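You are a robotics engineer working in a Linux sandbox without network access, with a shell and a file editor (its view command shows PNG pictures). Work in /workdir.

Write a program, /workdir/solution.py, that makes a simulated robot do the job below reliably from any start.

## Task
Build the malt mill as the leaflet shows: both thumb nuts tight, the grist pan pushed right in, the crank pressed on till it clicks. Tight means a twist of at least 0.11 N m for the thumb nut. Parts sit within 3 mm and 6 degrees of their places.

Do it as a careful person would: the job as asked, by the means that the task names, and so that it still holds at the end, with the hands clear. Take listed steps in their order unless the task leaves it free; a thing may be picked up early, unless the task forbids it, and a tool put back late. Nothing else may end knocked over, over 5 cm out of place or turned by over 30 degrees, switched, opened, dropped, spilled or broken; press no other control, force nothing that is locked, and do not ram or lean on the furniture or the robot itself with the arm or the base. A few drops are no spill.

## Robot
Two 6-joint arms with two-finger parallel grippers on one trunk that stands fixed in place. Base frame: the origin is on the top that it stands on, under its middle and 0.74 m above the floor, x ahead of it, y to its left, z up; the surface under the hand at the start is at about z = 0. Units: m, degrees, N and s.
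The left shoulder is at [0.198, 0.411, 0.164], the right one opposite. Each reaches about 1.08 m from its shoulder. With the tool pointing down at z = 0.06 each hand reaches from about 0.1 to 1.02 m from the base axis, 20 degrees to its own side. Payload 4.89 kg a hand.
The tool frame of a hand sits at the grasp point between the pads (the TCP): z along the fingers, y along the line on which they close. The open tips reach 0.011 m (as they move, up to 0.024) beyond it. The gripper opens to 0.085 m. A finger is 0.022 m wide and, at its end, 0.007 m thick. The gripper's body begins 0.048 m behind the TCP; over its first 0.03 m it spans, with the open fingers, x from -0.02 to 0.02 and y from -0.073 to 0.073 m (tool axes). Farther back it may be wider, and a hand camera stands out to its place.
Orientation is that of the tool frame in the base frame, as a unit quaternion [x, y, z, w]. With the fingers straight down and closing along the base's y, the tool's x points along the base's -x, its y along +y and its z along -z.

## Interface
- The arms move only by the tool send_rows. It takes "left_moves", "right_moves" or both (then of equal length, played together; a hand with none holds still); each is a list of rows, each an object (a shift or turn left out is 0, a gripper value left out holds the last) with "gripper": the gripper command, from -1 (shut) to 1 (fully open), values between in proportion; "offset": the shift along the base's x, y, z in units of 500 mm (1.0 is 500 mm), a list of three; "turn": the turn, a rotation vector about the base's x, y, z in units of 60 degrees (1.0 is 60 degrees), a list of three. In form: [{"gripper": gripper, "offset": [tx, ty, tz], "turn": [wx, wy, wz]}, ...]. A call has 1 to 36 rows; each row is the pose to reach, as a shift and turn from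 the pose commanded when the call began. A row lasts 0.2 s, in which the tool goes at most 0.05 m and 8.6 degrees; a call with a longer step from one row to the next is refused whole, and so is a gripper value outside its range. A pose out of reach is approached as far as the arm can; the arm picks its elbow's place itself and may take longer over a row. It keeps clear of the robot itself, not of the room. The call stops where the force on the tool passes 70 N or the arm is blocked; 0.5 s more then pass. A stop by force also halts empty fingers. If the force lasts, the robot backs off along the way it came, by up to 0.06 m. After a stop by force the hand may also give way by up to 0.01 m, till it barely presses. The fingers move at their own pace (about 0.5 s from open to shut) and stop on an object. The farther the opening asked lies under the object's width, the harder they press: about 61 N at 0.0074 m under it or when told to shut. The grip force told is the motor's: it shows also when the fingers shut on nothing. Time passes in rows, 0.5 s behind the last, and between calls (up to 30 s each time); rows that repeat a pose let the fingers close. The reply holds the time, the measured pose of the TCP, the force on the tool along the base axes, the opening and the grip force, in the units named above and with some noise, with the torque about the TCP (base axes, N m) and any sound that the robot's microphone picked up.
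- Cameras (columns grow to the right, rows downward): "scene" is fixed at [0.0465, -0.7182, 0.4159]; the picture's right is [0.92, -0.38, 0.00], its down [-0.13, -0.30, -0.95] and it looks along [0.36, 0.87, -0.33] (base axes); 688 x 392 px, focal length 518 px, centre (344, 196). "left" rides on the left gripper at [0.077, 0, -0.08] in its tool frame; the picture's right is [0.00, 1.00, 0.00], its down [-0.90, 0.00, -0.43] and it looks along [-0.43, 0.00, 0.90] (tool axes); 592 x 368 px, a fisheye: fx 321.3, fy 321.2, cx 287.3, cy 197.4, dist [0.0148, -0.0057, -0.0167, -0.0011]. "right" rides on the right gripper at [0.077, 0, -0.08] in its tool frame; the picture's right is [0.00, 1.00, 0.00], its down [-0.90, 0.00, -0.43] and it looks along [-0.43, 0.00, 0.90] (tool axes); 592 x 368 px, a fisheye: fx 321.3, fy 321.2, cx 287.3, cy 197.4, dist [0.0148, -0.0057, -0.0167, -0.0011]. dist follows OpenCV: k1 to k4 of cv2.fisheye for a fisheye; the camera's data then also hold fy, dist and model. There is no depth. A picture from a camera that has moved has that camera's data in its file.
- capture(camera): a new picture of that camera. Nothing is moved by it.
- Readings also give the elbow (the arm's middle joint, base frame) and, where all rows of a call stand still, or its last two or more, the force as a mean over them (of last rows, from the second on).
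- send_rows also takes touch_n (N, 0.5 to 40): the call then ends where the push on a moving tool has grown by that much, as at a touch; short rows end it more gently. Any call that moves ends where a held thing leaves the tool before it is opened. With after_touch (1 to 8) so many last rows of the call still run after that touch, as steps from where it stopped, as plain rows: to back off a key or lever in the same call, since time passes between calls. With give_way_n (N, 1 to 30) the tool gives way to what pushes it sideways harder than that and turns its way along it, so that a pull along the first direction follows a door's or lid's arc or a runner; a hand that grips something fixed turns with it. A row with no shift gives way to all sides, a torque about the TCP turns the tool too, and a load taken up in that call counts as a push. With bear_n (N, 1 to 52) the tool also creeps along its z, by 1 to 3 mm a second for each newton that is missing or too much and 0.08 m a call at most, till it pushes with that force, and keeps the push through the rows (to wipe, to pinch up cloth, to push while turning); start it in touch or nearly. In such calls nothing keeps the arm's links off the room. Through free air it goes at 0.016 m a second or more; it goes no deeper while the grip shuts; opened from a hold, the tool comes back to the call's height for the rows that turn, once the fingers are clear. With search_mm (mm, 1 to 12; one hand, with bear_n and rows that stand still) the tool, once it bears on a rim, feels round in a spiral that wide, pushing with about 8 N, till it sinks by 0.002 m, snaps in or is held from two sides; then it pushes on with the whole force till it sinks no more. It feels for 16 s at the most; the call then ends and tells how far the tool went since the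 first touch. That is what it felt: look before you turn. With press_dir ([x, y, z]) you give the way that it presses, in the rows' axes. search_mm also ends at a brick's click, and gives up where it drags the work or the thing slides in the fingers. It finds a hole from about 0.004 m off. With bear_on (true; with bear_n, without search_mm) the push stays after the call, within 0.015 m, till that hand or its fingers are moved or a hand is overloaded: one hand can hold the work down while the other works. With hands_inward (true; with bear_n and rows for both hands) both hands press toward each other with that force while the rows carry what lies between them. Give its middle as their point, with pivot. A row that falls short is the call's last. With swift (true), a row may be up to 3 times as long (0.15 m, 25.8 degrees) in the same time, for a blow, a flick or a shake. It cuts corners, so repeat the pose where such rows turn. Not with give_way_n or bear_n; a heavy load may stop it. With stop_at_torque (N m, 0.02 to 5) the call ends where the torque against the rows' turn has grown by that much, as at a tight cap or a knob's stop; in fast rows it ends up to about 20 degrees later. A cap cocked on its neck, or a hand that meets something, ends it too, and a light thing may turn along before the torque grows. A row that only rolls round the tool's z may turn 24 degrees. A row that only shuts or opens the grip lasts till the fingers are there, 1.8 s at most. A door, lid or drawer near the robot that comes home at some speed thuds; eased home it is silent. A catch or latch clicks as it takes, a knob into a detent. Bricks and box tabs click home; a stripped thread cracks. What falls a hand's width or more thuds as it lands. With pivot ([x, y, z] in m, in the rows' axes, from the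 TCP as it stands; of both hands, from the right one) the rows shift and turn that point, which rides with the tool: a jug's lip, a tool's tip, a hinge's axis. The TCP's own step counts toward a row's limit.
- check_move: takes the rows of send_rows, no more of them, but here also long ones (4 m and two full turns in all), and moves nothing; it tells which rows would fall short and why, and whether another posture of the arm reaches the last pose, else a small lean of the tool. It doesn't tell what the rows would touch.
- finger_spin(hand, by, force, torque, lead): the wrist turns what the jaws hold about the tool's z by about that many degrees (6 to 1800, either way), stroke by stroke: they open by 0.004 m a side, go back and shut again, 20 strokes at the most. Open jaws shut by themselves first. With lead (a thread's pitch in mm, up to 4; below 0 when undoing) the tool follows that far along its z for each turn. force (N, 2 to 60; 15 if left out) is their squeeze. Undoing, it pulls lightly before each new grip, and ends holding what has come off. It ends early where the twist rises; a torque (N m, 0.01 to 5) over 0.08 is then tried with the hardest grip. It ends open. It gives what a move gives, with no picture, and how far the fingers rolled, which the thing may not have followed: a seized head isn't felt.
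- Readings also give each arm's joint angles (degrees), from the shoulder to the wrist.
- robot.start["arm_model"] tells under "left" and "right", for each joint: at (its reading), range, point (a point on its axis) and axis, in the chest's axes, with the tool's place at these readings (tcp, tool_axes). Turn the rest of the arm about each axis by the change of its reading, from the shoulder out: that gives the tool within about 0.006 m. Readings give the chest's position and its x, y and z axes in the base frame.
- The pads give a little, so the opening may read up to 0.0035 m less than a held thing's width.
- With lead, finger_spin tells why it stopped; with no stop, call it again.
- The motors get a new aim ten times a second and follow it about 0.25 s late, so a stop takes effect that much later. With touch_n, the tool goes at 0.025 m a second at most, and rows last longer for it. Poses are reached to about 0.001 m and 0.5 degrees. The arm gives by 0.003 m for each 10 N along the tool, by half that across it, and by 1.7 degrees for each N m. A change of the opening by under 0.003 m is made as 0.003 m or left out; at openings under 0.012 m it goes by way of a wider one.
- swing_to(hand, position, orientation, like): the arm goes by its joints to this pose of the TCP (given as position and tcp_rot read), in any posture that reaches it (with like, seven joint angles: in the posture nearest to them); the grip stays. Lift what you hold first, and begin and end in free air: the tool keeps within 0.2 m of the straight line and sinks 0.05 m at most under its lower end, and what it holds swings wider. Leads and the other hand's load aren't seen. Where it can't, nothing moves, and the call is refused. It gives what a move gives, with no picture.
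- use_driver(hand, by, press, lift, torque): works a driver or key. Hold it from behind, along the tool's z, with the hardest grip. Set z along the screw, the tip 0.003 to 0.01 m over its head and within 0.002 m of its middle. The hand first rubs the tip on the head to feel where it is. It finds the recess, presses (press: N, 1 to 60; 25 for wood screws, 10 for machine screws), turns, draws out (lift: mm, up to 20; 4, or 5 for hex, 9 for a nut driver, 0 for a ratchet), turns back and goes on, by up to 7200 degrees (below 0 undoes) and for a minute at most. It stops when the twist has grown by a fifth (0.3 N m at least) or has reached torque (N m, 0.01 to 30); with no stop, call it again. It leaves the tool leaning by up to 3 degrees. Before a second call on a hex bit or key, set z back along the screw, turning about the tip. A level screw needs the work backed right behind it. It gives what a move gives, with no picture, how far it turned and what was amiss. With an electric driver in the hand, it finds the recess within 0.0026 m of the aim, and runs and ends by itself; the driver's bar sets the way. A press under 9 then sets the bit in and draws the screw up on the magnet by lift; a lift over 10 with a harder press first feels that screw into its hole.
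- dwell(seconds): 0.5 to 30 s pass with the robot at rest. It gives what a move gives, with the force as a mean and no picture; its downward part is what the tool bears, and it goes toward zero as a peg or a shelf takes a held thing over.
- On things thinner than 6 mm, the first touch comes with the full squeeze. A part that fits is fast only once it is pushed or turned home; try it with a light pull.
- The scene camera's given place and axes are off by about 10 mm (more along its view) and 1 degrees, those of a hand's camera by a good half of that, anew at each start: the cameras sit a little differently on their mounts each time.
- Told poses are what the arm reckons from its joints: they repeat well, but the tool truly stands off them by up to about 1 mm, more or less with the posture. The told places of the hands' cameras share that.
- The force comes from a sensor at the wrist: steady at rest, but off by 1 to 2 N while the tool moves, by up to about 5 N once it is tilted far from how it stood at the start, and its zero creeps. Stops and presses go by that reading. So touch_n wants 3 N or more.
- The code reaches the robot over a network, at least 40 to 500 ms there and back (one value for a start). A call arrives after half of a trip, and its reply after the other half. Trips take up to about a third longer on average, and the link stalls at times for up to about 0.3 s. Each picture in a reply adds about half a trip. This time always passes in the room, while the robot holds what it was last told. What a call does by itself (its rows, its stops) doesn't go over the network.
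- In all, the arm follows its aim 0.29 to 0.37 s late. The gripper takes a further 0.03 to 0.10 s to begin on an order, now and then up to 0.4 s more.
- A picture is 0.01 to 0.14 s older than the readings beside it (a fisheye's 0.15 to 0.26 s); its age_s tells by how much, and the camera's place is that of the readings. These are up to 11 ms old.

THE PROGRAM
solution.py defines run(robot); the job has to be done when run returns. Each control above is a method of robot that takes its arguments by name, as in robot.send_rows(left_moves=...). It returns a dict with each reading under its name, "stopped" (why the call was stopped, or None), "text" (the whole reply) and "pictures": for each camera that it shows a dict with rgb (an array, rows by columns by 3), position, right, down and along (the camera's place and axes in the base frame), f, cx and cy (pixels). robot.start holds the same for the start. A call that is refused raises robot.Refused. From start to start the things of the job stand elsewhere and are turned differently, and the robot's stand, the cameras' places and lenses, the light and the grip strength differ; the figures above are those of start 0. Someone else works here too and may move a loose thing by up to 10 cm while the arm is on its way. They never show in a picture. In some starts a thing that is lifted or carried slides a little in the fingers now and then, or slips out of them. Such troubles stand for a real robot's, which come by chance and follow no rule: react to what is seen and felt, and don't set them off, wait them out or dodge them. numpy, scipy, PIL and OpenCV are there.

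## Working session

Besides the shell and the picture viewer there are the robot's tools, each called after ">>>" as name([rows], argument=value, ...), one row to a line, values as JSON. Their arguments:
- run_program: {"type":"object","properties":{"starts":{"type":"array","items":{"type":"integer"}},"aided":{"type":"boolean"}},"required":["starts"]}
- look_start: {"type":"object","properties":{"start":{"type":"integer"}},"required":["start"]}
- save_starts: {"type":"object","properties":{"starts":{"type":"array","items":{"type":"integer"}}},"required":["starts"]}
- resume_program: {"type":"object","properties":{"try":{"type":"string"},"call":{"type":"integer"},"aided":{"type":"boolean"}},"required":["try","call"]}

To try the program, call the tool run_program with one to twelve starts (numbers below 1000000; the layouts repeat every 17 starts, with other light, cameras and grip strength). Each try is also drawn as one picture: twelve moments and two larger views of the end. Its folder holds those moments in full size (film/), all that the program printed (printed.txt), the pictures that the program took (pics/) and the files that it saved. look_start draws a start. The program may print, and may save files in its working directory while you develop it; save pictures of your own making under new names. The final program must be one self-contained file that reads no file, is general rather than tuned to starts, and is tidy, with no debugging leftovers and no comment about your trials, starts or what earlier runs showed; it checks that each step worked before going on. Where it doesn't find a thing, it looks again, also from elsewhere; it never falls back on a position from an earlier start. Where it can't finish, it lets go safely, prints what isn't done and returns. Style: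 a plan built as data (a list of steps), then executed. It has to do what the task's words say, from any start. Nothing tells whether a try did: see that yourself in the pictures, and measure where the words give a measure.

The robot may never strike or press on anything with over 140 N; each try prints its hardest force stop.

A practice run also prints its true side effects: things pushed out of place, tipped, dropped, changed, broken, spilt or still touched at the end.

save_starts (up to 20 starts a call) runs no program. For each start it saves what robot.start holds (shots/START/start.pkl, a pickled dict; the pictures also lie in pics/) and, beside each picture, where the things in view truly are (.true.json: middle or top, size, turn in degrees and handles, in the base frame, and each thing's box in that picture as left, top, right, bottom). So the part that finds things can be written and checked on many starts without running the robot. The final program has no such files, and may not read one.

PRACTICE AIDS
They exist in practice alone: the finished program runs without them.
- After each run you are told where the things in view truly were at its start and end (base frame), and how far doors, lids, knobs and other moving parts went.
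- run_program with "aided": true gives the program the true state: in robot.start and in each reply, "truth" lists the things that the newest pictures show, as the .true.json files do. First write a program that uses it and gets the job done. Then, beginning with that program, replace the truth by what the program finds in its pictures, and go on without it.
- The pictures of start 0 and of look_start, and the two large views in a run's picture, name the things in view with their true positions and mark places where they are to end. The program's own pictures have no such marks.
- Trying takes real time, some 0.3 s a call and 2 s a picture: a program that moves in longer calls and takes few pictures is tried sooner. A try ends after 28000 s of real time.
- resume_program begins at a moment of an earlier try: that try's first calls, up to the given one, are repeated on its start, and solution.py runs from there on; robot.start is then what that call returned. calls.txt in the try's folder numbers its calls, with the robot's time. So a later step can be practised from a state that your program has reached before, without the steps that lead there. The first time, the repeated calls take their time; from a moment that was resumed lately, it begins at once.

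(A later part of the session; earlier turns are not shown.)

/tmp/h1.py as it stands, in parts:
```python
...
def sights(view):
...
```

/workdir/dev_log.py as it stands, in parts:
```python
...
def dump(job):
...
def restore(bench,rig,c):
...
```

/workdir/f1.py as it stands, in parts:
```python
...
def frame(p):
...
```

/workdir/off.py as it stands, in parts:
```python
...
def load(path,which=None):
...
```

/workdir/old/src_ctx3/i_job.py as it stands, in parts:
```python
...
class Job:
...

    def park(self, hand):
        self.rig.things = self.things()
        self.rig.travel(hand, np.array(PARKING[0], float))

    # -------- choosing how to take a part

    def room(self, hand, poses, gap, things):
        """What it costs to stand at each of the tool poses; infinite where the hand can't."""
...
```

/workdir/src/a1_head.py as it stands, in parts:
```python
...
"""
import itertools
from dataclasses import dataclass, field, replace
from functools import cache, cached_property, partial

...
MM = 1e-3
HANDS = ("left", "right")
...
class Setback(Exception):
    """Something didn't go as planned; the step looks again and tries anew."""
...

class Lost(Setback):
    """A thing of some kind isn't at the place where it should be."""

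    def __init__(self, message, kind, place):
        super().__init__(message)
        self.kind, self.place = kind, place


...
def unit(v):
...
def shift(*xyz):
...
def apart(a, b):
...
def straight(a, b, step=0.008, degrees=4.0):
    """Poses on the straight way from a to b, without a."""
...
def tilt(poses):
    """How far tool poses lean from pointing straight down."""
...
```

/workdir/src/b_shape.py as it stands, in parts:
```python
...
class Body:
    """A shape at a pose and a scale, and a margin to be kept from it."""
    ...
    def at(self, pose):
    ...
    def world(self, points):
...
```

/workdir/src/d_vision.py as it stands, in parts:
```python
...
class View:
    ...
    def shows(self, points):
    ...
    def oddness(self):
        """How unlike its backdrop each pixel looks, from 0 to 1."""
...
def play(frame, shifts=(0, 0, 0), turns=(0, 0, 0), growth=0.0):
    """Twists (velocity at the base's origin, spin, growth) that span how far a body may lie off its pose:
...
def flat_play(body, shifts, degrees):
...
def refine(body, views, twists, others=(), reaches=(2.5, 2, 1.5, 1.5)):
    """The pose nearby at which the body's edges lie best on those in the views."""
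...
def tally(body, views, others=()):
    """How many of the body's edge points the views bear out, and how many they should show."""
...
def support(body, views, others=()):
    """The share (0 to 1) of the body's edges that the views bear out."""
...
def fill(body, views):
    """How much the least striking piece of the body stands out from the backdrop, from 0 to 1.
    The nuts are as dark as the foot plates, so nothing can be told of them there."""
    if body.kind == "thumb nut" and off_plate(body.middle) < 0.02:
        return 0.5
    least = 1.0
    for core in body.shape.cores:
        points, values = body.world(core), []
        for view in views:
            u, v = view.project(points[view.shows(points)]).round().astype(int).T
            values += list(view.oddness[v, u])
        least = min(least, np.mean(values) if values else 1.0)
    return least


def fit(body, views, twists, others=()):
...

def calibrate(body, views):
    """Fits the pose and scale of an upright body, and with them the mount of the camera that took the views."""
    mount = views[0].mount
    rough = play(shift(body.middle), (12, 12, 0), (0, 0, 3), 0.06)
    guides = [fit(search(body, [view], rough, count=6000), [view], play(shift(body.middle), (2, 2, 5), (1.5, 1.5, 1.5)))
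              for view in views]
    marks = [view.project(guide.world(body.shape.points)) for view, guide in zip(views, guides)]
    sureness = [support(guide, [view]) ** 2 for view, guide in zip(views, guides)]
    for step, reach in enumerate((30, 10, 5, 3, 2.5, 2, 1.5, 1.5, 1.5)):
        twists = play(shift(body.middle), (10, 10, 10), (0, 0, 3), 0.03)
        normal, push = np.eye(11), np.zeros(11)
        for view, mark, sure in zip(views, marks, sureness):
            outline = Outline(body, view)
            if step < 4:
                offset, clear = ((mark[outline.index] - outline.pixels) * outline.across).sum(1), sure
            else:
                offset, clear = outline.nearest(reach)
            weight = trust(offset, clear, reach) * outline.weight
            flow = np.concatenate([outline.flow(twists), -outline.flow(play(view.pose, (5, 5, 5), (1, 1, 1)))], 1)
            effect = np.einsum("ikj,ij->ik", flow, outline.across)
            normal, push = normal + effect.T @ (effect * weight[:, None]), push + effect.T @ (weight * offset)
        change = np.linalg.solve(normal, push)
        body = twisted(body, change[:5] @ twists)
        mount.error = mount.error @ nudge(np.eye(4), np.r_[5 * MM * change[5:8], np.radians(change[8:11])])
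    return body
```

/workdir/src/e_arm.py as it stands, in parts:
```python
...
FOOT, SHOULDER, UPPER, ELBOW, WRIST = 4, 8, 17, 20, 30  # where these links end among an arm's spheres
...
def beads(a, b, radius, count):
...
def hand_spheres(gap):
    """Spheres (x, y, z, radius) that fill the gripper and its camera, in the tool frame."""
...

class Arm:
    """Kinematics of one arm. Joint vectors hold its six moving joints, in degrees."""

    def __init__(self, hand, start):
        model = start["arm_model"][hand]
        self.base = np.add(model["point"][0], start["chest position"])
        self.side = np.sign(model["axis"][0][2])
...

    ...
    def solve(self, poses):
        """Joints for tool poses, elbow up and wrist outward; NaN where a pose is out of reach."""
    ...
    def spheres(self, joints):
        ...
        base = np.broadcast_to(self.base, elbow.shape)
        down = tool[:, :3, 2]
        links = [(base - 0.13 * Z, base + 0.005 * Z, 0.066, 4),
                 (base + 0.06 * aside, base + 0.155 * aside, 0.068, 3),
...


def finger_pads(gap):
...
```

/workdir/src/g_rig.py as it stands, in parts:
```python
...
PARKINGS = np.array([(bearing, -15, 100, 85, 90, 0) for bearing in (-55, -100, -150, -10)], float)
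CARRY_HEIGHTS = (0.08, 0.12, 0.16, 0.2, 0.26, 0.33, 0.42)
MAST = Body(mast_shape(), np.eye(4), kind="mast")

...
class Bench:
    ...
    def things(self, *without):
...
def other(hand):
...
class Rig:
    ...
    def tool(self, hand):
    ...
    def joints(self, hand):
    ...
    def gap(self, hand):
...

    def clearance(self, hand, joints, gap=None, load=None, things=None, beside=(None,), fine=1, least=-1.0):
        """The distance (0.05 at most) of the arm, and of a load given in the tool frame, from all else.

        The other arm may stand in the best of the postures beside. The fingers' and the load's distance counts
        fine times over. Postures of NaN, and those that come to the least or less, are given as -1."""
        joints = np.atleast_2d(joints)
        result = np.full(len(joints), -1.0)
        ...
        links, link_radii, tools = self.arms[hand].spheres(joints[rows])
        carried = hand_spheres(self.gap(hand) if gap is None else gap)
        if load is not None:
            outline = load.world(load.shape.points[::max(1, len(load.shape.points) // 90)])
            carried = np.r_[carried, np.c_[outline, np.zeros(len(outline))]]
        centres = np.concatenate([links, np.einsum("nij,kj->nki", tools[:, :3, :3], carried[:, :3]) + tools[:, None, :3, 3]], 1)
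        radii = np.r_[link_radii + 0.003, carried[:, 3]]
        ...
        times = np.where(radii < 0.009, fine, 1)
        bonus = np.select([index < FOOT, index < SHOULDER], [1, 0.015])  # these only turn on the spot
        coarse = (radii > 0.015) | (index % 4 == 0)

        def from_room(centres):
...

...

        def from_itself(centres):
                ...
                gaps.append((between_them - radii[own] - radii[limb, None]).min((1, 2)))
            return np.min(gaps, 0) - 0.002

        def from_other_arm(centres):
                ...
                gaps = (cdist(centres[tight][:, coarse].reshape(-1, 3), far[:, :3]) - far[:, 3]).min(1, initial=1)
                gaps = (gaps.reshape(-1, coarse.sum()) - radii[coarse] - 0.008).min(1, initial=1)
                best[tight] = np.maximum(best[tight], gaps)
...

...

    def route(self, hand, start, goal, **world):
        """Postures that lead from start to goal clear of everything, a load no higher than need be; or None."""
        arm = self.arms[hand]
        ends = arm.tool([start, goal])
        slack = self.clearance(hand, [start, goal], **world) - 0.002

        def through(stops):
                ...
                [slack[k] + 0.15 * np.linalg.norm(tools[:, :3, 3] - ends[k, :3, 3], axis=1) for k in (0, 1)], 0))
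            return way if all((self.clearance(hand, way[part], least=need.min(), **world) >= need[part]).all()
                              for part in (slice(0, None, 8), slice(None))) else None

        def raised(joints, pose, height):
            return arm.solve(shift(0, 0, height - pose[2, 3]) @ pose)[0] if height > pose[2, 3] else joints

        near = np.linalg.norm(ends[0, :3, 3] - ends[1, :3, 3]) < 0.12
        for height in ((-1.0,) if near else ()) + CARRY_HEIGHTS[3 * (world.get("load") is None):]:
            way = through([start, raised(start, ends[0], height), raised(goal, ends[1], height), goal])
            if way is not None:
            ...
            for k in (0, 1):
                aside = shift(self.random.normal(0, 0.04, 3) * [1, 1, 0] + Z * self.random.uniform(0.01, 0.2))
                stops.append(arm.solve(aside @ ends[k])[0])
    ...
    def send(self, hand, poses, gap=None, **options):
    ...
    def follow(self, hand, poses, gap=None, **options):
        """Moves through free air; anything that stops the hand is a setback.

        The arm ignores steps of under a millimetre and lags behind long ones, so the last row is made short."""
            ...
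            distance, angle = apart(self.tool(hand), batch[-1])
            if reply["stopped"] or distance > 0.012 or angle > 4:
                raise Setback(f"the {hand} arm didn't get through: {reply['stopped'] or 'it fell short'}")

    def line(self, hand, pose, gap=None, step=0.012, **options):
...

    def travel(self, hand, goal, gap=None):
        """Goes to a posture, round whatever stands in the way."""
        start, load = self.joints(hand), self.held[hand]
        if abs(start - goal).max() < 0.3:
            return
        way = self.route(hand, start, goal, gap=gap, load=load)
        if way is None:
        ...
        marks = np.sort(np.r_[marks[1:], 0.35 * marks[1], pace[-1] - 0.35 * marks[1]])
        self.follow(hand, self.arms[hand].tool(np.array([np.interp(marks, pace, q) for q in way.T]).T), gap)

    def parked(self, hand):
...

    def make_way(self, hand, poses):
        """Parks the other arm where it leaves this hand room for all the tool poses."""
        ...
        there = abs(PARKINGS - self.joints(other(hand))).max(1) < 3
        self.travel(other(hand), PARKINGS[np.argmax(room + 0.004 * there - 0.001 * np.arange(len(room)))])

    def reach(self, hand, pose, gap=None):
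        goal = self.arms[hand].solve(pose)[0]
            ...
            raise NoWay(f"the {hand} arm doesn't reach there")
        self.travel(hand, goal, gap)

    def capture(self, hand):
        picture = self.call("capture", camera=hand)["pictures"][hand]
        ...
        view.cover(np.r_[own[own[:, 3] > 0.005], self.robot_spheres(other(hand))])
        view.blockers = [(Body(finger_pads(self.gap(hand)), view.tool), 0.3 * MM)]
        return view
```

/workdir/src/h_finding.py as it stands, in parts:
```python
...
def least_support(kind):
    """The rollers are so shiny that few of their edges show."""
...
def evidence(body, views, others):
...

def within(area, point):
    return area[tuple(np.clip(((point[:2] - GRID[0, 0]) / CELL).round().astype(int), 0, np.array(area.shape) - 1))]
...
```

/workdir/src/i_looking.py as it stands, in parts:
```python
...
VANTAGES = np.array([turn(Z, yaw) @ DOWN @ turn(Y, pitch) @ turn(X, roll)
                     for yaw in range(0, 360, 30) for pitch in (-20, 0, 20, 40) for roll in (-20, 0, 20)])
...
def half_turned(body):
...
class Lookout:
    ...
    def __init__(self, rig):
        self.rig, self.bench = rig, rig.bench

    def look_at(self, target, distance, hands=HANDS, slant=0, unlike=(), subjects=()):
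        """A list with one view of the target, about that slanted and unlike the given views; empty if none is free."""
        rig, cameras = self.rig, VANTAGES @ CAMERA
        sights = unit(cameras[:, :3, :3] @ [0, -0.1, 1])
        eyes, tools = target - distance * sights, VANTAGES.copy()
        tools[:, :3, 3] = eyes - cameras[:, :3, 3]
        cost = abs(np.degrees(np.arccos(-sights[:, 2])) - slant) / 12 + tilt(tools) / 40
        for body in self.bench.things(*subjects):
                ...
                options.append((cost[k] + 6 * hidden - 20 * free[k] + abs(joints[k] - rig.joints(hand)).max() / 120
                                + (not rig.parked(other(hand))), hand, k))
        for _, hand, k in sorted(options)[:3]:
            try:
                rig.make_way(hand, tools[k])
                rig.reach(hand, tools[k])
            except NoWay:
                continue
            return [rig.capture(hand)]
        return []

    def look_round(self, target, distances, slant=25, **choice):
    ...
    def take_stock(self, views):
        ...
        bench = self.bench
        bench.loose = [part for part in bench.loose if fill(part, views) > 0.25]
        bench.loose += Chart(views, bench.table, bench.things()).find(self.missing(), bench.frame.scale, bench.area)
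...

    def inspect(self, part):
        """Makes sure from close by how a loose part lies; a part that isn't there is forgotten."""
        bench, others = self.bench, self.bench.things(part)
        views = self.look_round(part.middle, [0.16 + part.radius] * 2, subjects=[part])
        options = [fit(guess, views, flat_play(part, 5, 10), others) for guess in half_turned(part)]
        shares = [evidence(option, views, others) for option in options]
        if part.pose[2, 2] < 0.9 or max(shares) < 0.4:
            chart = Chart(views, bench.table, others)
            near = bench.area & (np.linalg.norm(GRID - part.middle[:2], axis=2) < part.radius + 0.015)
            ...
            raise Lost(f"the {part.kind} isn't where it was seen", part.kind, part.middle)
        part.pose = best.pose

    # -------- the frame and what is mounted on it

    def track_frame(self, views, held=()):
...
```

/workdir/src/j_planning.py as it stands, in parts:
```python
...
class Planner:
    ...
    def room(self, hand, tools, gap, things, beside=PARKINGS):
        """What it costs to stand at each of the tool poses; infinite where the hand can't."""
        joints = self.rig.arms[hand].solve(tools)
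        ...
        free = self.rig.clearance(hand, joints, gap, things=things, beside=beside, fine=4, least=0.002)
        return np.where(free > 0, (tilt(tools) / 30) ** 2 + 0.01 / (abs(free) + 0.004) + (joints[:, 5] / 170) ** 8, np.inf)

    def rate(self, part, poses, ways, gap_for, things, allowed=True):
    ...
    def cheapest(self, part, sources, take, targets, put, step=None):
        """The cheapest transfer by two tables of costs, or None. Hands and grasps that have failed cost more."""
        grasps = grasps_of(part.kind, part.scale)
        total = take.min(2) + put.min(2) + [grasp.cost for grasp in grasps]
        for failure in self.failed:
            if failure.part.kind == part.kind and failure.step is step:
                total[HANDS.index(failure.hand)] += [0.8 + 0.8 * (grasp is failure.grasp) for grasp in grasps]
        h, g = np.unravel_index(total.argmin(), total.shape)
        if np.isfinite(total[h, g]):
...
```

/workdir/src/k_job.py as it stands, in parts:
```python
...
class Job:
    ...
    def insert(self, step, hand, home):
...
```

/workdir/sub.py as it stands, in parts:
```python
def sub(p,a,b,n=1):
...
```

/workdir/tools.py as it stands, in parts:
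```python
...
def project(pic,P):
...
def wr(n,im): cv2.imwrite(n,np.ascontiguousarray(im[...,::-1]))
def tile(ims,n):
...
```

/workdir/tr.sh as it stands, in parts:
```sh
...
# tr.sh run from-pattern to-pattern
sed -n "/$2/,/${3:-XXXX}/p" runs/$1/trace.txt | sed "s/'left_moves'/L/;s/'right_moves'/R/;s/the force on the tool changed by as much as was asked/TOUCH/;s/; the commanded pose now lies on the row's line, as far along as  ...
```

```bash
cd /workdir && cat > review.py <<'E'
import sys;sys.path.insert(0,'/workdir')
from off import *
N={'mill frame':'frame','bronze bearing':'bearing','malt hopper':'hopper','grist pan':'pan','mill crank':'crank'}
R=[]
for run in sys.argv[1:]:
    D=pickle.load(open(f'runs/{run}/log.pkl','rb'));n=len(D['log'])
    idx=[i for i,e in enumerate(D['log']) if e['job']['loose'] and e['tag']!='finding the parts'][:110]
    for chunk in np.array_split(idx,3):
      D,rig,V=load(run,set(chunk));b=rig.bench
      for i in chunk:
        v=V[i];e=v.e;restore(b,rig,e['job']);t0=time.time()
        held=[x.at(v.tool@x.pose) for x in [rig.held[v.hand]] if x]
        for p in b.loose:
            o=b.things(p)+held;f,tot=tally(p,[v],o)
            if tot<15: continue
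            s=f/(tot+10)
            if s<.3: s=max(s,support(fit(p,[v],flat_play(p,3,3),o),[v],o))
            ts=[t for ee in D['log'][max(0,i-1):i+1] for t in ee['truth'] or [] if N.get(t['name'],t['name'])==p.kind]
            ts=[t for t in e['truth'] or [] if N.get(t['name'],t['name'])==p.kind] or ts
            d=min([np.linalg.norm(t['centre']-p.middle) for t in ts],default=9)
            R.append((run[-2:],int(i),p.kind,round(tot),round(tot/p.shape.weight.sum(),2),round(float(s),2),round(float(fill(p,[v])),2),round(d*1e3)))
        V[i]=None
pickle.dump(R,open('/tmp/R.pkl','wb'))
print(len(R))
print('present, weak:',[r[:7] for r in R if r[7]<6 and (r[5]<.8*least_support(r[2]) or r[6]<.5)])
print('moved:',[r for r in R if 6<=r[7]<150 and r[2]=='hopper'])
E
time python3 review.py 014_start3 014_start7 | sed "s/np.float64//g;s/, /,/g;s/'//g" | cut -c1-2600
```

```text
941
present,weak: [(t3,48,pan,16,(0.02),0.01,1.0),(t3,53,pan,21,(0.03),0.01,1.0),(t3,58,pan,24,(0.03),0.05,1.0),(t3,62,pan,28,(0.04),0.06,1.0),(t3,75,hopper,18,(0.02),0.13,1.0),(t3,78,bearing,21,(0.07),0.16,0.99),(t3,81,keeper bar,48,(0.17),0.19,0.99),(t3,86,crank,123,(0.13),0.19,0.98),(t3,100,keeper bar,136,(0.48),0.17,0.99),(t3,103,pan,124,(0.16),0.04,0.95),(t3,104,pan,124,(0.16),0.04,0.96),(t3,105,pan,132,(0.17),0.07,0.96),(t3,118,pan,26,(0.03),0.18,0.98),(t3,124,pan,41,(0.05),0.07,0.98),(t3,124,keeper bar,86,(0.3),0.04,1.0),(t3,125,keeper bar,87,(0.3),0.07,0.99),(t3,126,keeper bar,128,(0.45),0.01,0.99),(t7,38,pan,152,(0.19),0.24,0.38),(t7,47,pan,52,(0.07),0.23,0.29),(t7,48,pan,281,(0.36),0.37,0.2),(t7,60,pan,56,(0.07),0.27,0.27),(t7,61,pan,25,(0.03),0.28,0.2),(t7,62,pan,37,(0.05),0.22,0.36),(t7,62,keeper bar,19,(0.07),0.1,0.92),(t7,66,pan,32,(0.04),0.2,0.23),(t7,71,hopper,85,(0.09),0.55,0.21),(t7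,73,pan,38,(0.05),0.46,0.45),(t7,74,pan,109,(0.14),0.34,0.27),(t7,75,pan,46,(0.06),0.45,0.15),(t7,76,pan,99,(0.13),0.3,0.27),(t7,76,keeper bar,15,(0.05),0.1,0.98),(t7,100,pan,20,(0.02),0.18,1.0),(t7,102,pan,129,(0.16),0.33,0.22),(t7,103,pan,105,(0.13),0.28,0.14),(t7,104,pan,108,(0.14),0.29,0.2),(t7,115,hopper,290,(0.31),0.41,0.36)]
moved: [(t3,85,hopper,85,(0.09),0.06,0.0,52),(t3,86,hopper,105,(0.11),0.01,0.0,52),(t3,87,hopper,54,(0.06),0.03,0.0,52),(t3,88,hopper,37,(0.04),0.03,1.0,52),(t3,92,hopper,250,(0.27),0.03,0.12,52),(t3,96,hopper,108,(0.11),0.06,0.93,52),(t3,97,hopper,70,(0.07),0.04,0.87,52),(t3,98,hopper,61,(0.07),0.03,0.86,52),(t3,100,hopper,51,(0.05),0.19,0.99,52),(t3,103,hopper,338,(0.36),0.03,0.01,52),(t3,104,hopper,333,(0.36),0.08,0.01,52),(t3,105,hopper,338,(0.36),0.07,0.0,52),(t3,107,hopper,28,(0.03),0.04,0.2,52),(t3,113,hopper,17,(0.02),0.01,0.93,52),(t3,114,hopper,115,(0.12),0.03,0.98,52),(t3,115,hopper,155,(0.17),0.11,0.98,52),(t3,116,hopper,199,(0.21),0.12,0.98,49),(t3,117,hopper,35,(0.04),0.01,0.95,49),(t3,118,hopper,181,(0.19),0.08,0.99,49),(t3,119,hopper,194,(0.21),0.12,0.67,49),(t3,120,hopper,109,(0.12),0.01,1.0,49),(t3,121,hopper,155,(0.17),0.06,0.05,63),(t3,122,hopper,209,(0.22),0.1,0.0,64),(t3,123,hopper,32,(0.03),0.13,0.99,70),(t3,124,hopper,204,(0.22),0.04,0.0,82),(t3,125,hopper,177,(0.19),0.04,0.0,77),(t3,126,hopper,101,(0.11),0.03,0.66,73),(t3,127,hopper,179,(0.19),0.04,0.0,73),(t3,128,hopper,254,(0.27),0.02,0.0,73),(t3,129,hopper,152,(0.16),0.05,0.25,73)]
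real	0m31.675s
user	0m48.699s
sys	0m0.348s
```

```bash
cd /workdir && for r in 014_start3 014_start7; do grep -B1 -A1 "touch_n': 20" runs/$r/trace.txt | sed "s/'left_moves'/L/;s/'right_moves'/R/;s/'//g;s/, /,/g" | cut -c1-130 | grep -v '^--'; done; grep "transfer frame" runs/014_start[37]/trace.txt | cut -c1-120
```

```text
101 t282.0  {L: 1} [212.6,-4.7,95.4] F[0.4,0.8,-7.2] gap13.3 g39.7
102 t283.3  {L: 10,touch_n: 20} [215.0,-7.4,95.6] F[7.0,-7.4,-0.8] gap13.3 g39.5 {stopped in row 3 (left hand): "the force on the 
103 t284.9  {L: 1} [215.1,-7.3,95.5] F[0.5,0.4,0.0] gap28.8 g0.0
121 t341.8  {R: 1} [214.5,-6.7,96.3] F[4.2,3.5,-8.0] gap13.3 g39.6
122 t344.0  {R: 10,touch_n: 20} [224.4,-27.2,96.3] F[10.9,-5.7,-1.7] gap13.3 g39.5 {stopped in row 7 (right hand): "the force on t
123 t345.6  {R: 1} [224.4,-27.2,96.3] F[-0.7,-1.3,-0.3] gap28.8 g0.2
139 t389.5  {L: 1} [152.1,-49.3,95.7] F[0.9,0.0,-7.5] gap13.3 g39.8
140 t390.9  {L: 5,touch_n: 20} [150.3,-54.0,95.6] F[-2.7,-0.5,-6.7] gap13.3 g39.6 {stopped in row 4 (left hand): "the force on the
141 t392.5  {L: 1} [150.3,-54.0,95.7] F[1.6,0.6,0.2] gap28.8 g0.1
158 t437.6  {R: 1} [150.3,-54.8,96.3] F[0.7,-1.1,-6.4] gap13.3 g39.8
159 t439.1  {R: 8,touch_n: 20} [150.5,-58.5,96.8] F[-4.2,-1.7,-9.1] gap13.3 g39.6 {stopped in row 4 (right hand): "the force on th
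160 t441.5  {R: 1} [150.0,-58.5,96.4] F[-0.2,-1.2,0.0] gap28.8 g0.0
179 t488.4  {L: 1} [220.8,-32.8,96.7] F[3.2,-1.2,-8.1] gap13.3 g39.5
180 t489.8  {L: 7,touch_n: 20} [225.7,-35.0,97.4] F[9.5,0.0,-5.3] gap13.3 g40.3 {stopped in row 4 (left hand): "the force on the t
181 t491.9  {L: 1} [226.1,-34.8,96.9] F[0.9,0.7,-0.1] gap28.8 g0.1
198 t536.3  {R: 1} [154.5,-60.0,96.3] F[3.9,2.7,-7.8] gap13.3 g39.7
199 t538.3  {R: 6,touch_n: 20} [153.0,-74.0,97.3] F[-2.5,4.5,-6.2] gap13.3 g39.4 {stopped in row 6 (right hand): "the force on the
200 t540.3  {R: 1} [152.4,-73.6,96.6] F[-0.8,-1.1,0.7] gap28.8 g0.0
142 t465.8  {L: 1} [128.0,-140.6,86.9] F[0.5,-1.3,-7.4] gap12.1 g43.8
143 t469.8  {L: 16,touch_n: 20} [202.9,-140.5,87.8] F[-3.4,1.4,-5.2] gap12.1 g43.8
144 t471.1  {L: 1} [203.2,-140.3,89.8] F[-0.4,0.2,-0.4] gap27.9 g0.0
```

```bash
cd /workdir && cat > /tmp/a.py <<'E'
import sys;sys.path.insert(0,'/workdir')
from off import *
D,rig,V=load('014_start7',{48,115});b=rig.bench
ims=[]
for i in (48,115):
    v=V[i];restore(b,rig,v.e['job'])
    ims+=[np.clip(v.image,0,255).astype(np.uint8),np.dstack([(v.oddness*255).astype(np.uint8)]*3)]
    for p in b.loose:
        if p.kind in('pan','hopper'):
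            o=[]
            for core in p.shape.cores:
                pts=p.world(core);u,w=v.project(pts[v.shows(pts)]).round().astype(int).T;o.append(round(float(v.oddness[w,u].mean()),2) if len(u) else None)
            print(i,p.kind,o)
wr('/tmp/o.png',tile(ims,2))
E
python3 /tmp/a.py; grep "candidate pan" runs/014_start7/trace.txt | head -4
```

```text
48 hopper [0.99, 0.78, 0.99, 0.9, 0.99, 0.99]
48 pan [0.93, 0.99, 0.88, 0.2, 0.93, 0.95, 0.91, 0.48, 0.92, 0.58]
115 hopper [0.94, 0.36, 0.96, 0.91, 0.67, 0.73]
115 pan [0.93, 0.99, 0.98, 0.62, 0.92, 0.99, None, 0.92, 0.98, 0.69]
   # candidate pan 0 0 [498.0, 225.0, 13.0] 0.415 0.8970000147819519
   # candidate pan 0 0 [513.0, 240.0, 13.0] 0.283 0.4970000088214874
   # candidate pan 0 0 [513.0, 240.0, 13.0] 0.283 0.4970000088214874
   # candidate pan 0 0 [498.0, 225.0, 13.0] 0.415 0.8980000019073486
```

View /tmp/o.png

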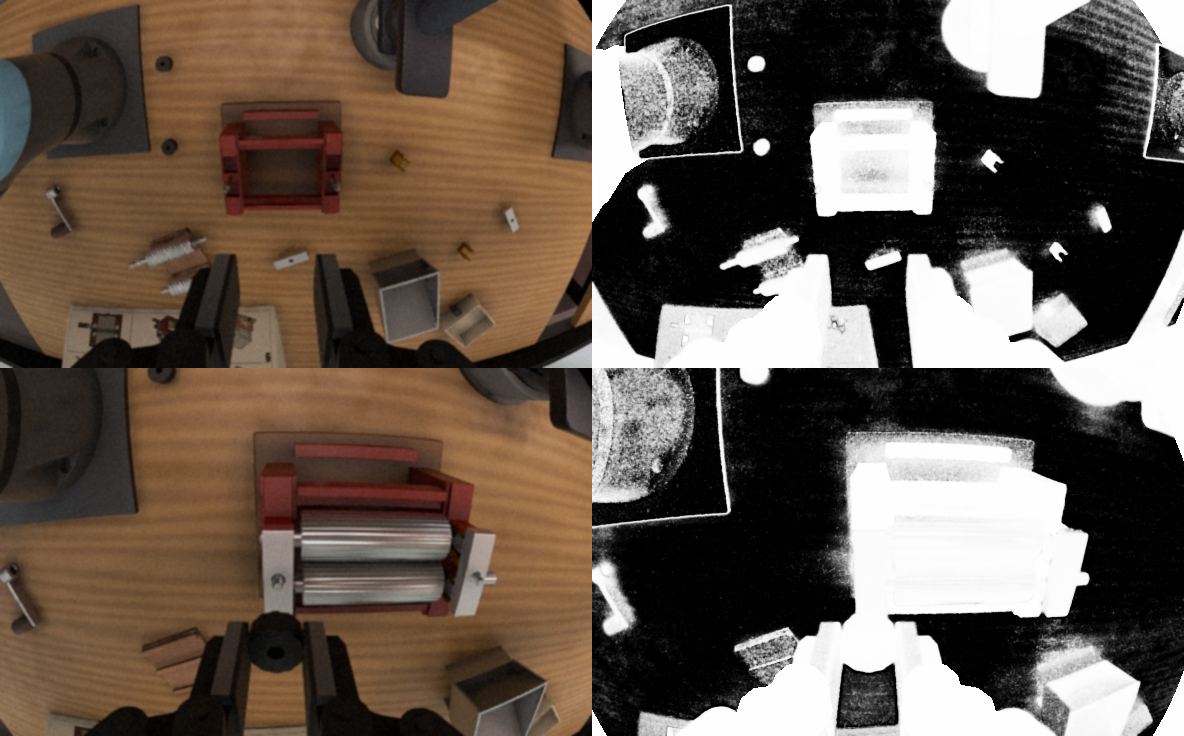

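```bash
cd /workdir && cp -r src /workdir/src_v5 && cat > e_.py <<'E'
from sub import sub
sub('a1_head.py','import itertools\n','import itertools\nfrom contextlib import suppress\n')
sub('a1_head.py','''class Lost(Setback):''','''class Doubt(Setback):
    """A loose part doesn't seem to lie as it did."""

    def __init__(self, part):
        super().__init__(f"the {part.kind} seems to have been moved")
        self.part = part


class Lost(Setback):''')
sub('d_vision.py','''    """How much the least striking piece of the body stands out from the backdrop, from 0 to 1.''','''    """How much the least striking pieces of the body stand out from the backdrop, from 0 to 1.''')
sub('d_vision.py','''    least = 1.0
    for core in body.shape.cores:''','''    pieces = []
    for core in body.shape.cores:''')
sub('d_vision.py','''        least = min(least, np.mean(values) if values else 1.0)
    return least
''','''        pieces.append(np.mean(values) if values else 1.0)
    return sorted(pieces)[len(pieces) // 5]
''')
sub('d_vision.py','''def calibrate(body, views):''','''def fit_in_fingers(body, view):
    """The best fit of the ways in which a body's weight can slide and swing it between the pads."""
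    pads, across = view.tool, view.tool[:3, 1]
    down = unit(across * across[2] - Z)
    pads[:3, :3] = np.c_[np.cross(across, down), across, down]
    twists = play(pads, (1.5, 0.3, 6), (0.3, 12, 0.3))
    return max(fit(body, [view], twists), refine(body, [view], twists), key=lambda option: support(option, [view]))


def calibrate(body, views):''')
sub('e_arm.py','''        links = [(base - 0.13 * Z, base + 0.005 * Z, 0.066, 4),''','''        links = [(base - 0.13 * Z, base - 0.085 * Z, 0.078, 2),
                 (base - 0.04 * Z, base + 0.005 * Z, 0.066, 2),''')
sub('e_arm.py','''class Arm:''','''OPEN_JAWS = np.vstack([beads((0, side * 0.047, 0), (0, side * 0.06, -0.085), 0.016, 4) for side in (-1, 1)])


class Arm:''')
sub('g_rig.py','''CARRY_HEIGHTS = (0.08, 0.12, 0.16, 0.2, 0.26, 0.33, 0.42)
''','''HEADROOM = 0.115  # over the tallest loose part, wherever that may have been moved
TRAVEL_HEIGHTS = (HEADROOM, 0.155, 0.2, 0.25, 0.32, 0.4)
''')
sub('g_rig.py','''    def clearance(self, hand, joints,''','''    def carried(self, hand, gap=None, load=None):
        """Spheres that fill the gripper and outline a load, in the tool frame."""
        spheres = hand_spheres(self.gap(hand) if gap is None else gap)
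        if load is None:
            return spheres
        outline = load.world(load.shape.points[::max(1, len(load.shape.points) // 90)])
        return np.r_[spheres, np.c_[outline, np.zeros(len(outline))]]

    def rise(self, hand, poses, height=HEADROOM, **holding):
        """How far tool poses have to go up for the gripper and a load to be that high over the table."""
        spheres = self.carried(hand, **holding)
        lowest = (poses[..., 2, :3] @ spheres[:, :3].T - spheres[:, 3]).min(-1) + poses[..., 2, 3]
        return np.maximum(0, self.bench.table + height - lowest)

    def clearance(self, hand, joints,''')
sub('g_rig.py','''        fine times over. Postures of NaN, and those that come to the least or less, are given as -1."""''','''        fine times over. Postures of NaN, and those that come to the least or less, are given as -1.
        The robot keeps a margin from itself, as if its jaws were open."""''')
sub('g_rig.py','''        carried = hand_spheres(self.gap(hand) if gap is None else gap)
        if load is not None:
            outline = load.world(load.shape.points[::max(1, len(load.shape.points) // 90)])
            carried = np.r_[carried, np.c_[outline, np.zeros(len(outline))]]
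        centres =''','''        carried = np.r_[self.carried(hand, gap, load), OPEN_JAWS]
        centres =''')
sub('g_rig.py','''        bonus = np.select([index < FOOT, index < SHOULDER], [1, 0.015])  # these only turn on the spot
''','''        bonus = np.select([index < FOOT, index < SHOULDER], [1, 0.015])  # these only turn on the spot
        bonus[-len(OPEN_JAWS):] = 1
''')
sub('g_rig.py','return np.min(gaps, 0) - 0.002','return np.min(gaps, 0) - 0.014')
sub('g_rig.py','- radii[coarse] - 0.008)','- radii[coarse] - 0.018)')
sub('g_rig.py','''    def route(self, hand, start, goal, **world):
        """Postures that lead from start to goal clear of everything, a load no higher than need be; or None."""
        arm = self.arms[hand]
        ends = arm.tool([start, goal])
        slack = self.clearance(hand, [start, goal], **world) - 0.002
''','''    def route(self, hand, start, goal, **holding):
        """Postures that lead from start to goal clear of everything, no higher than need be; or None."""
        arm = self.arms[hand]
        ends = arm.tool([start, goal])
        slack = self.clearance(hand, [start, goal], **holding) - 0.002
        if slack[1] < -0.005:
            return None
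''')
sub('g_rig.py','least=need.min(), **world)','least=need.min(), **holding)')
sub('g_rig.py','''            return arm.solve(shift(0, 0, height - pose[2, 3]) @ pose)[0] if height > pose[2, 3] else joints

        near = np.linalg.norm(ends[0, :3, 3] - ends[1, :3, 3]) < 0.12
        for height in ((-1.0,) if near else ()) + CARRY_HEIGHTS[3 * (world.get("load") is None):]:
''','''            rise = self.rise(hand, pose, height, **holding)
            return arm.solve(shift(0, 0, rise) @ pose)[0] if rise > 5 * MM else joints

        plumb = np.linalg.norm(ends[0, :2, 3] - ends[1, :2, 3]) < 0.02 and apart(*ends)[1] < 15
        for height in (-1.0,) * int(plumb) + TRAVEL_HEIGHTS:
''')
sub('g_rig.py','self.random.uniform(0.01, 0.2)','self.random.uniform(0.03, 0.2)')
sub('g_rig.py','''        """Moves through free air; anything that stops the hand is a setback.
''','''        """Moves through free air; where anything stops the hand, it goes a few steps back, and that is a setback.
''')
sub('g_rig.py','''            if reply["stopped"] or distance > 0.012 or angle > 4:
                raise Setback(f"the {hand} arm didn't get through: {reply['stopped'] or 'it fell short'}")
''','''            lag = 1 if "out of reach" in reply["text"] else 5
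            if reply["stopped"] or distance > 2.5 * MM * lag or angle > 1.2 * lag:
                passed = np.linalg.norm((np.array(batch) - self.tool(hand)) * [0.2, 0.2, 0.2, 1], axis=(1, 2)).argmin()
                back = [here, *batch][passed::-1]
                self.send(hand, [*straight(self.tool(hand), back[0], 0.02, 5), *back[1:5]])
                raise Setback(f"the {hand} arm " + ("met something" if reply["stopped"] else "fell short"))
''')
sub('g_rig.py','''    def travel(self, hand, goal, gap=None):
        """Goes to a posture, round whatever stands in the way."""
        start, load = self.joints(hand), self.held[hand]
        if abs(start - goal).max() < 0.3:
            return
''','''    def travel(self, hand, goal, gap=None, **options):
        """Goes to a posture, round whatever stands in the way."""
        start, load = self.joints(hand), self.held[hand]
''')
sub('g_rig.py','''for q in way.T]).T), gap)
''','''for q in way.T]).T), gap, **options)
''')
sub('g_rig.py','''    def make_way(self, hand, poses):''','''    def park(self, hand):
        for parking in PARKINGS:
            with suppress(NoWay):
                if not self.parked(hand):
                    self.travel(hand, parking)

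    def make_way(self, hand, poses):''')
sub('g_rig.py','''        self.travel(other(hand), PARKINGS[np.argmax(room + 0.004 * there - 0.001 * np.arange(len(room)))])

    def reach(self, hand, pose, gap=None):''','''        best = np.argmax(room + 0.004 * there - 0.001 * np.arange(len(room)))
        if not there[best]:
            try:
                self.travel(other(hand), PARKINGS[best])
            except NoWay:
                self.park(hand)
                self.travel(other(hand), PARKINGS[best])

    def reach(self, hand, pose, gap=None, **options):''')
sub('g_rig.py','''        self.travel(hand, goal, gap)

''','''        self.travel(hand, goal, gap, **options)

''')
sub('g_rig.py','''        view.blockers = [(Body(finger_pads(self.gap(hand)), view.tool), 0.3 * MM)]
        return view''','''        view.blockers = [(Body(finger_pads(self.gap(hand)), view.tool), 0.3 * MM)]
        return view

    def loads(self):
        return [load.at(self.tool(hand) @ load.pose) for hand, load in self.held.items() if load]''')
sub('h_finding.py','''def within(area, point):''','''def gone(body, views, others):
    """Whether views that should show a body well don't bear it out."""
    found, total = tally(body, views, others)
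    least = 0.6 * least_support(body.kind)
    if total < 45 or found > 2 * least * total:
        return False
    body = fit(body, views, flat_play(body, 3, 3), others)
    return support(body, views, others) < least or fill(body, views) < 0.15


def within(area, point):''')
sub('i_looking.py','''        eyes, tools = target - distance * sights, VANTAGES.copy()
        tools[:, :3, 3] = eyes - cameras[:, :3, 3]
''','''        tools = VANTAGES.copy()
        tools[:, :3, 3] = target - distance * sights - cameras[:, :3, 3]
        tools[:, :3, 3] += sights * (rig.rise(hands[0], tools, gap=0.0) / sights[:, 2])[:, None]
        eyes = tools[:, :3, 3] + cameras[:, :3, 3]
''')
sub('i_looking.py','''                                + (not rig.parked(other(hand))), hand, k))
        for _, hand, k in sorted(options)[:3]:
            try:
                rig.make_way(hand, tools[k])
                rig.reach(hand, tools[k])
            except NoWay:
                continue
            return [rig.capture(hand)]
''','''                                + (not rig.parked(other(hand))) + max(0, -4 * rig.arms[hand].side * target[1]), hand, k))
        for _, hand, k in sorted(options)[:3]:
            with suppress(NoWay):
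                rig.make_way(hand, tools[k])
                rig.reach(hand, tools[k])
                return [rig.capture(hand)]
''')
sub('i_looking.py','''        self.rig, self.bench = rig, rig.bench

''','''        self.rig, self.bench = rig, rig.bench
        self.doubted = set()

''')
sub('i_looking.py','if fill(part, views) > 0.25]','if not gone(part, views, bench.things(part))]')
sub('i_looking.py','''    def inspect(self, part):
        """Makes sure from close by how a loose part lies; a part that isn't there is forgotten."""
        bench, others = self.bench, self.bench.things(part)
        views = self.look_round(part.middle, [0.16 + part.radius] * 2, subjects=[part])
        options = [fit(guess, views, flat_play(part, 5, 10), others) for guess in half_turned(part)]
        shares = [evidence(option, views, others) for option in options]
        if part.pose[2, 2] < 0.9 or max(shares) < 0.4:
''','''    def review(self, views, *without):
        """Makes sure that nobody has moved the loose parts that the views show; each is doubted only once a step."""
        for part in self.bench.loose:
            if part not in self.doubted.union(without) and gone(part, views, self.bench.things(part) + self.rig.loads()):
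                self.doubted.add(part)
                raise Doubt(part)

    def on_frame(self, part):
        return part.world(part.shape.corners)[:, 2].min() > self.bench.table + 0.012

    def inspect(self, part):
        """Makes sure from close by how a loose part lies; a part that isn't there is forgotten."""
        bench, others = self.bench, self.bench.things(part)
        views = self.look_round(part.middle, [0.16 + part.radius] * 2, subjects=[part])
        guesses = [part] if self.on_frame(part) else half_turned(part)
        options = [fit(guess, views, flat_play(part, 5, 10), others) for guess in guesses]
        shares = [evidence(option, views, others) for option in options]
        if not self.on_frame(part) and (part.pose[2, 2] < 0.9 or max(shares) < 0.4):
''')
sub('i_looking.py','''        part.pose = best.pose

    # -------- the frame''','''        part.pose = best.pose
        self.review(views, part)

    # -------- the frame''')
sub('j_planning.py','''        """What it costs to stand at each of the tool poses; infinite where the hand can't."""''','''        """What it costs to stand at each of the tool poses: more where the hand has failed, infinite where it can't."""''')
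sub('j_planning.py','''        return np.where(free > 0, (tilt(tools) / 30) ** 2 + 0.01 / (abs(free) + 0.004) + (joints[:, 5] / 170) ** 8, np.inf)
''','''        costs = (tilt(tools) / 30) ** 2 + 0.01 / (abs(free) + 0.004) + (joints[:, 5] / 170) ** 8
        for failed_hand, pose in self.failed:
            off = (tools - pose) ** 2
            near = np.exp(-off[:, :3, 3].sum(1) / 0.08 ** 2) * (failed_hand == hand)
            costs += near * (0.4 + 1.2 * np.exp(-off[:, :3, :3].sum((1, 2)) / 0.6))
        return np.where(free > 0, costs, np.inf)
''')
sub('j_planning.py','''or None. Hands and grasps that have failed cost more."""''','''or None."""''')
sub('j_planning.py','''        for failure in self.failed:
            if failure.part.kind == part.kind and failure.step is step:
                total[HANDS.index(failure.hand)] += [0.8 + 0.8 * (grasp is failure.grasp) for grasp in grasps]
''','')
E
python3 e_.py; cat sub.py | head -20; cat plan_study.py | cut -c1-220
```

```text
def sub(p,a,b,n=1):
    p='/workdir/src/'+p if '/' not in p else p
    s=open(p).read();assert s.count(a)>=1,(p,a);assert n!=1 or s.count(a)==1,('many',p,a);open(p,'w').write(s.replace(a,b))
exec(open('/workdir/off.py').read())
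def bench_of(i,S):
    B=truth_bodies(json.load(open(f'/workdir/layouts/{i}.json')));bench=Bench(unseen=0.)
    bench.frame=[b for b in B if b.kind=='frame'][0];bench.table=bench.frame.pose[2,3];L=[b for b in B if b.kind=='leaflet'];bench.fixtures=L+[MAST]
    bench.wall=(X,L[0].pose[0,3]+.24);bench.loose=[b for b in B if b.kind not in('leaflet','frame')]
    R=[b for b in bench.loose if 'roller' in b.kind];bench.fixtures.append(Body(CRADLE,shift((R[1].pose[:3,3]-R[0].pose[:3,3])/2)@R[0].pose,bench.frame.scale,'cradle'))
    g=GRID;bench.area=(g[...,0]<bench.wall[1])&(g[...,0]>-.1)&(abs(g[...,1])<.75)
    return bench
if __name__=='__main__':
  for i in map(int,sys.argv[1:]):
    S=pickle.load(open(f'/workdir/shots/{i}/start.pkl','rb'))
    class R: start=S
    bench=bench_of(i,S);rig=Rig(R,bench);P=Planner(rig,bench);t=time.time()
    s0=P.strain(bench.frame);mv=P.frame_move();out=[f'{i}: strain {s0:.1f}']
    while mv and mv.part.kind!='frame': out.append(f'({mv.part.kind} aside)');mv.part.pose=mv.target;mv=P.frame_move()
    if mv:
        new=mv.target@inv(mv.source)@bench.frame.pose;d=between(bench.frame.pose,new);bench.frame.pose=new;out.append(f'MOVE {(d[:2]*1e3).round()} {np.degrees(d[5]):.0f} c{mv.cost:.1f} -> {P.strain(bench.frame):.1f}')
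    out.append(f'[{time.time()-t:.0f}s]')
    for step in PLAN:
        for n in range(5):
            parts=[b for b in bench.loose if b.kind==step.kind]
            if not parts: out.append('none');break
            opts=[P.direct(step,p) for p in parts] if len(parts)>1 else [None]
            part=parts[int(np.argmin([o.cost if o else 99 for o in opts]))]
            try: tr=P.choose(step,part)
            except Setback as e: out.append('FAIL '+step.kind);bench.mounted[step.name]=at_seat(step,bench.frame.scale);break
            if tr.step:
                out.append(f'{tr.hand[0]}{tr.cost:.1f}')
                if step.final: bench.loose.remove(part);bench.mounted[step.name]=at_seat(step,bench.frame.scale)
                else: part.pose=tr.target
                break
            out.append(f'({tr.part.kind} aside {tr.hand[0]}{tr.cost:.1f})');tr.part.pose=tr.target
    print(' '.join(out),f'[{time.time()-t:.0f}s]',flush=True)
```

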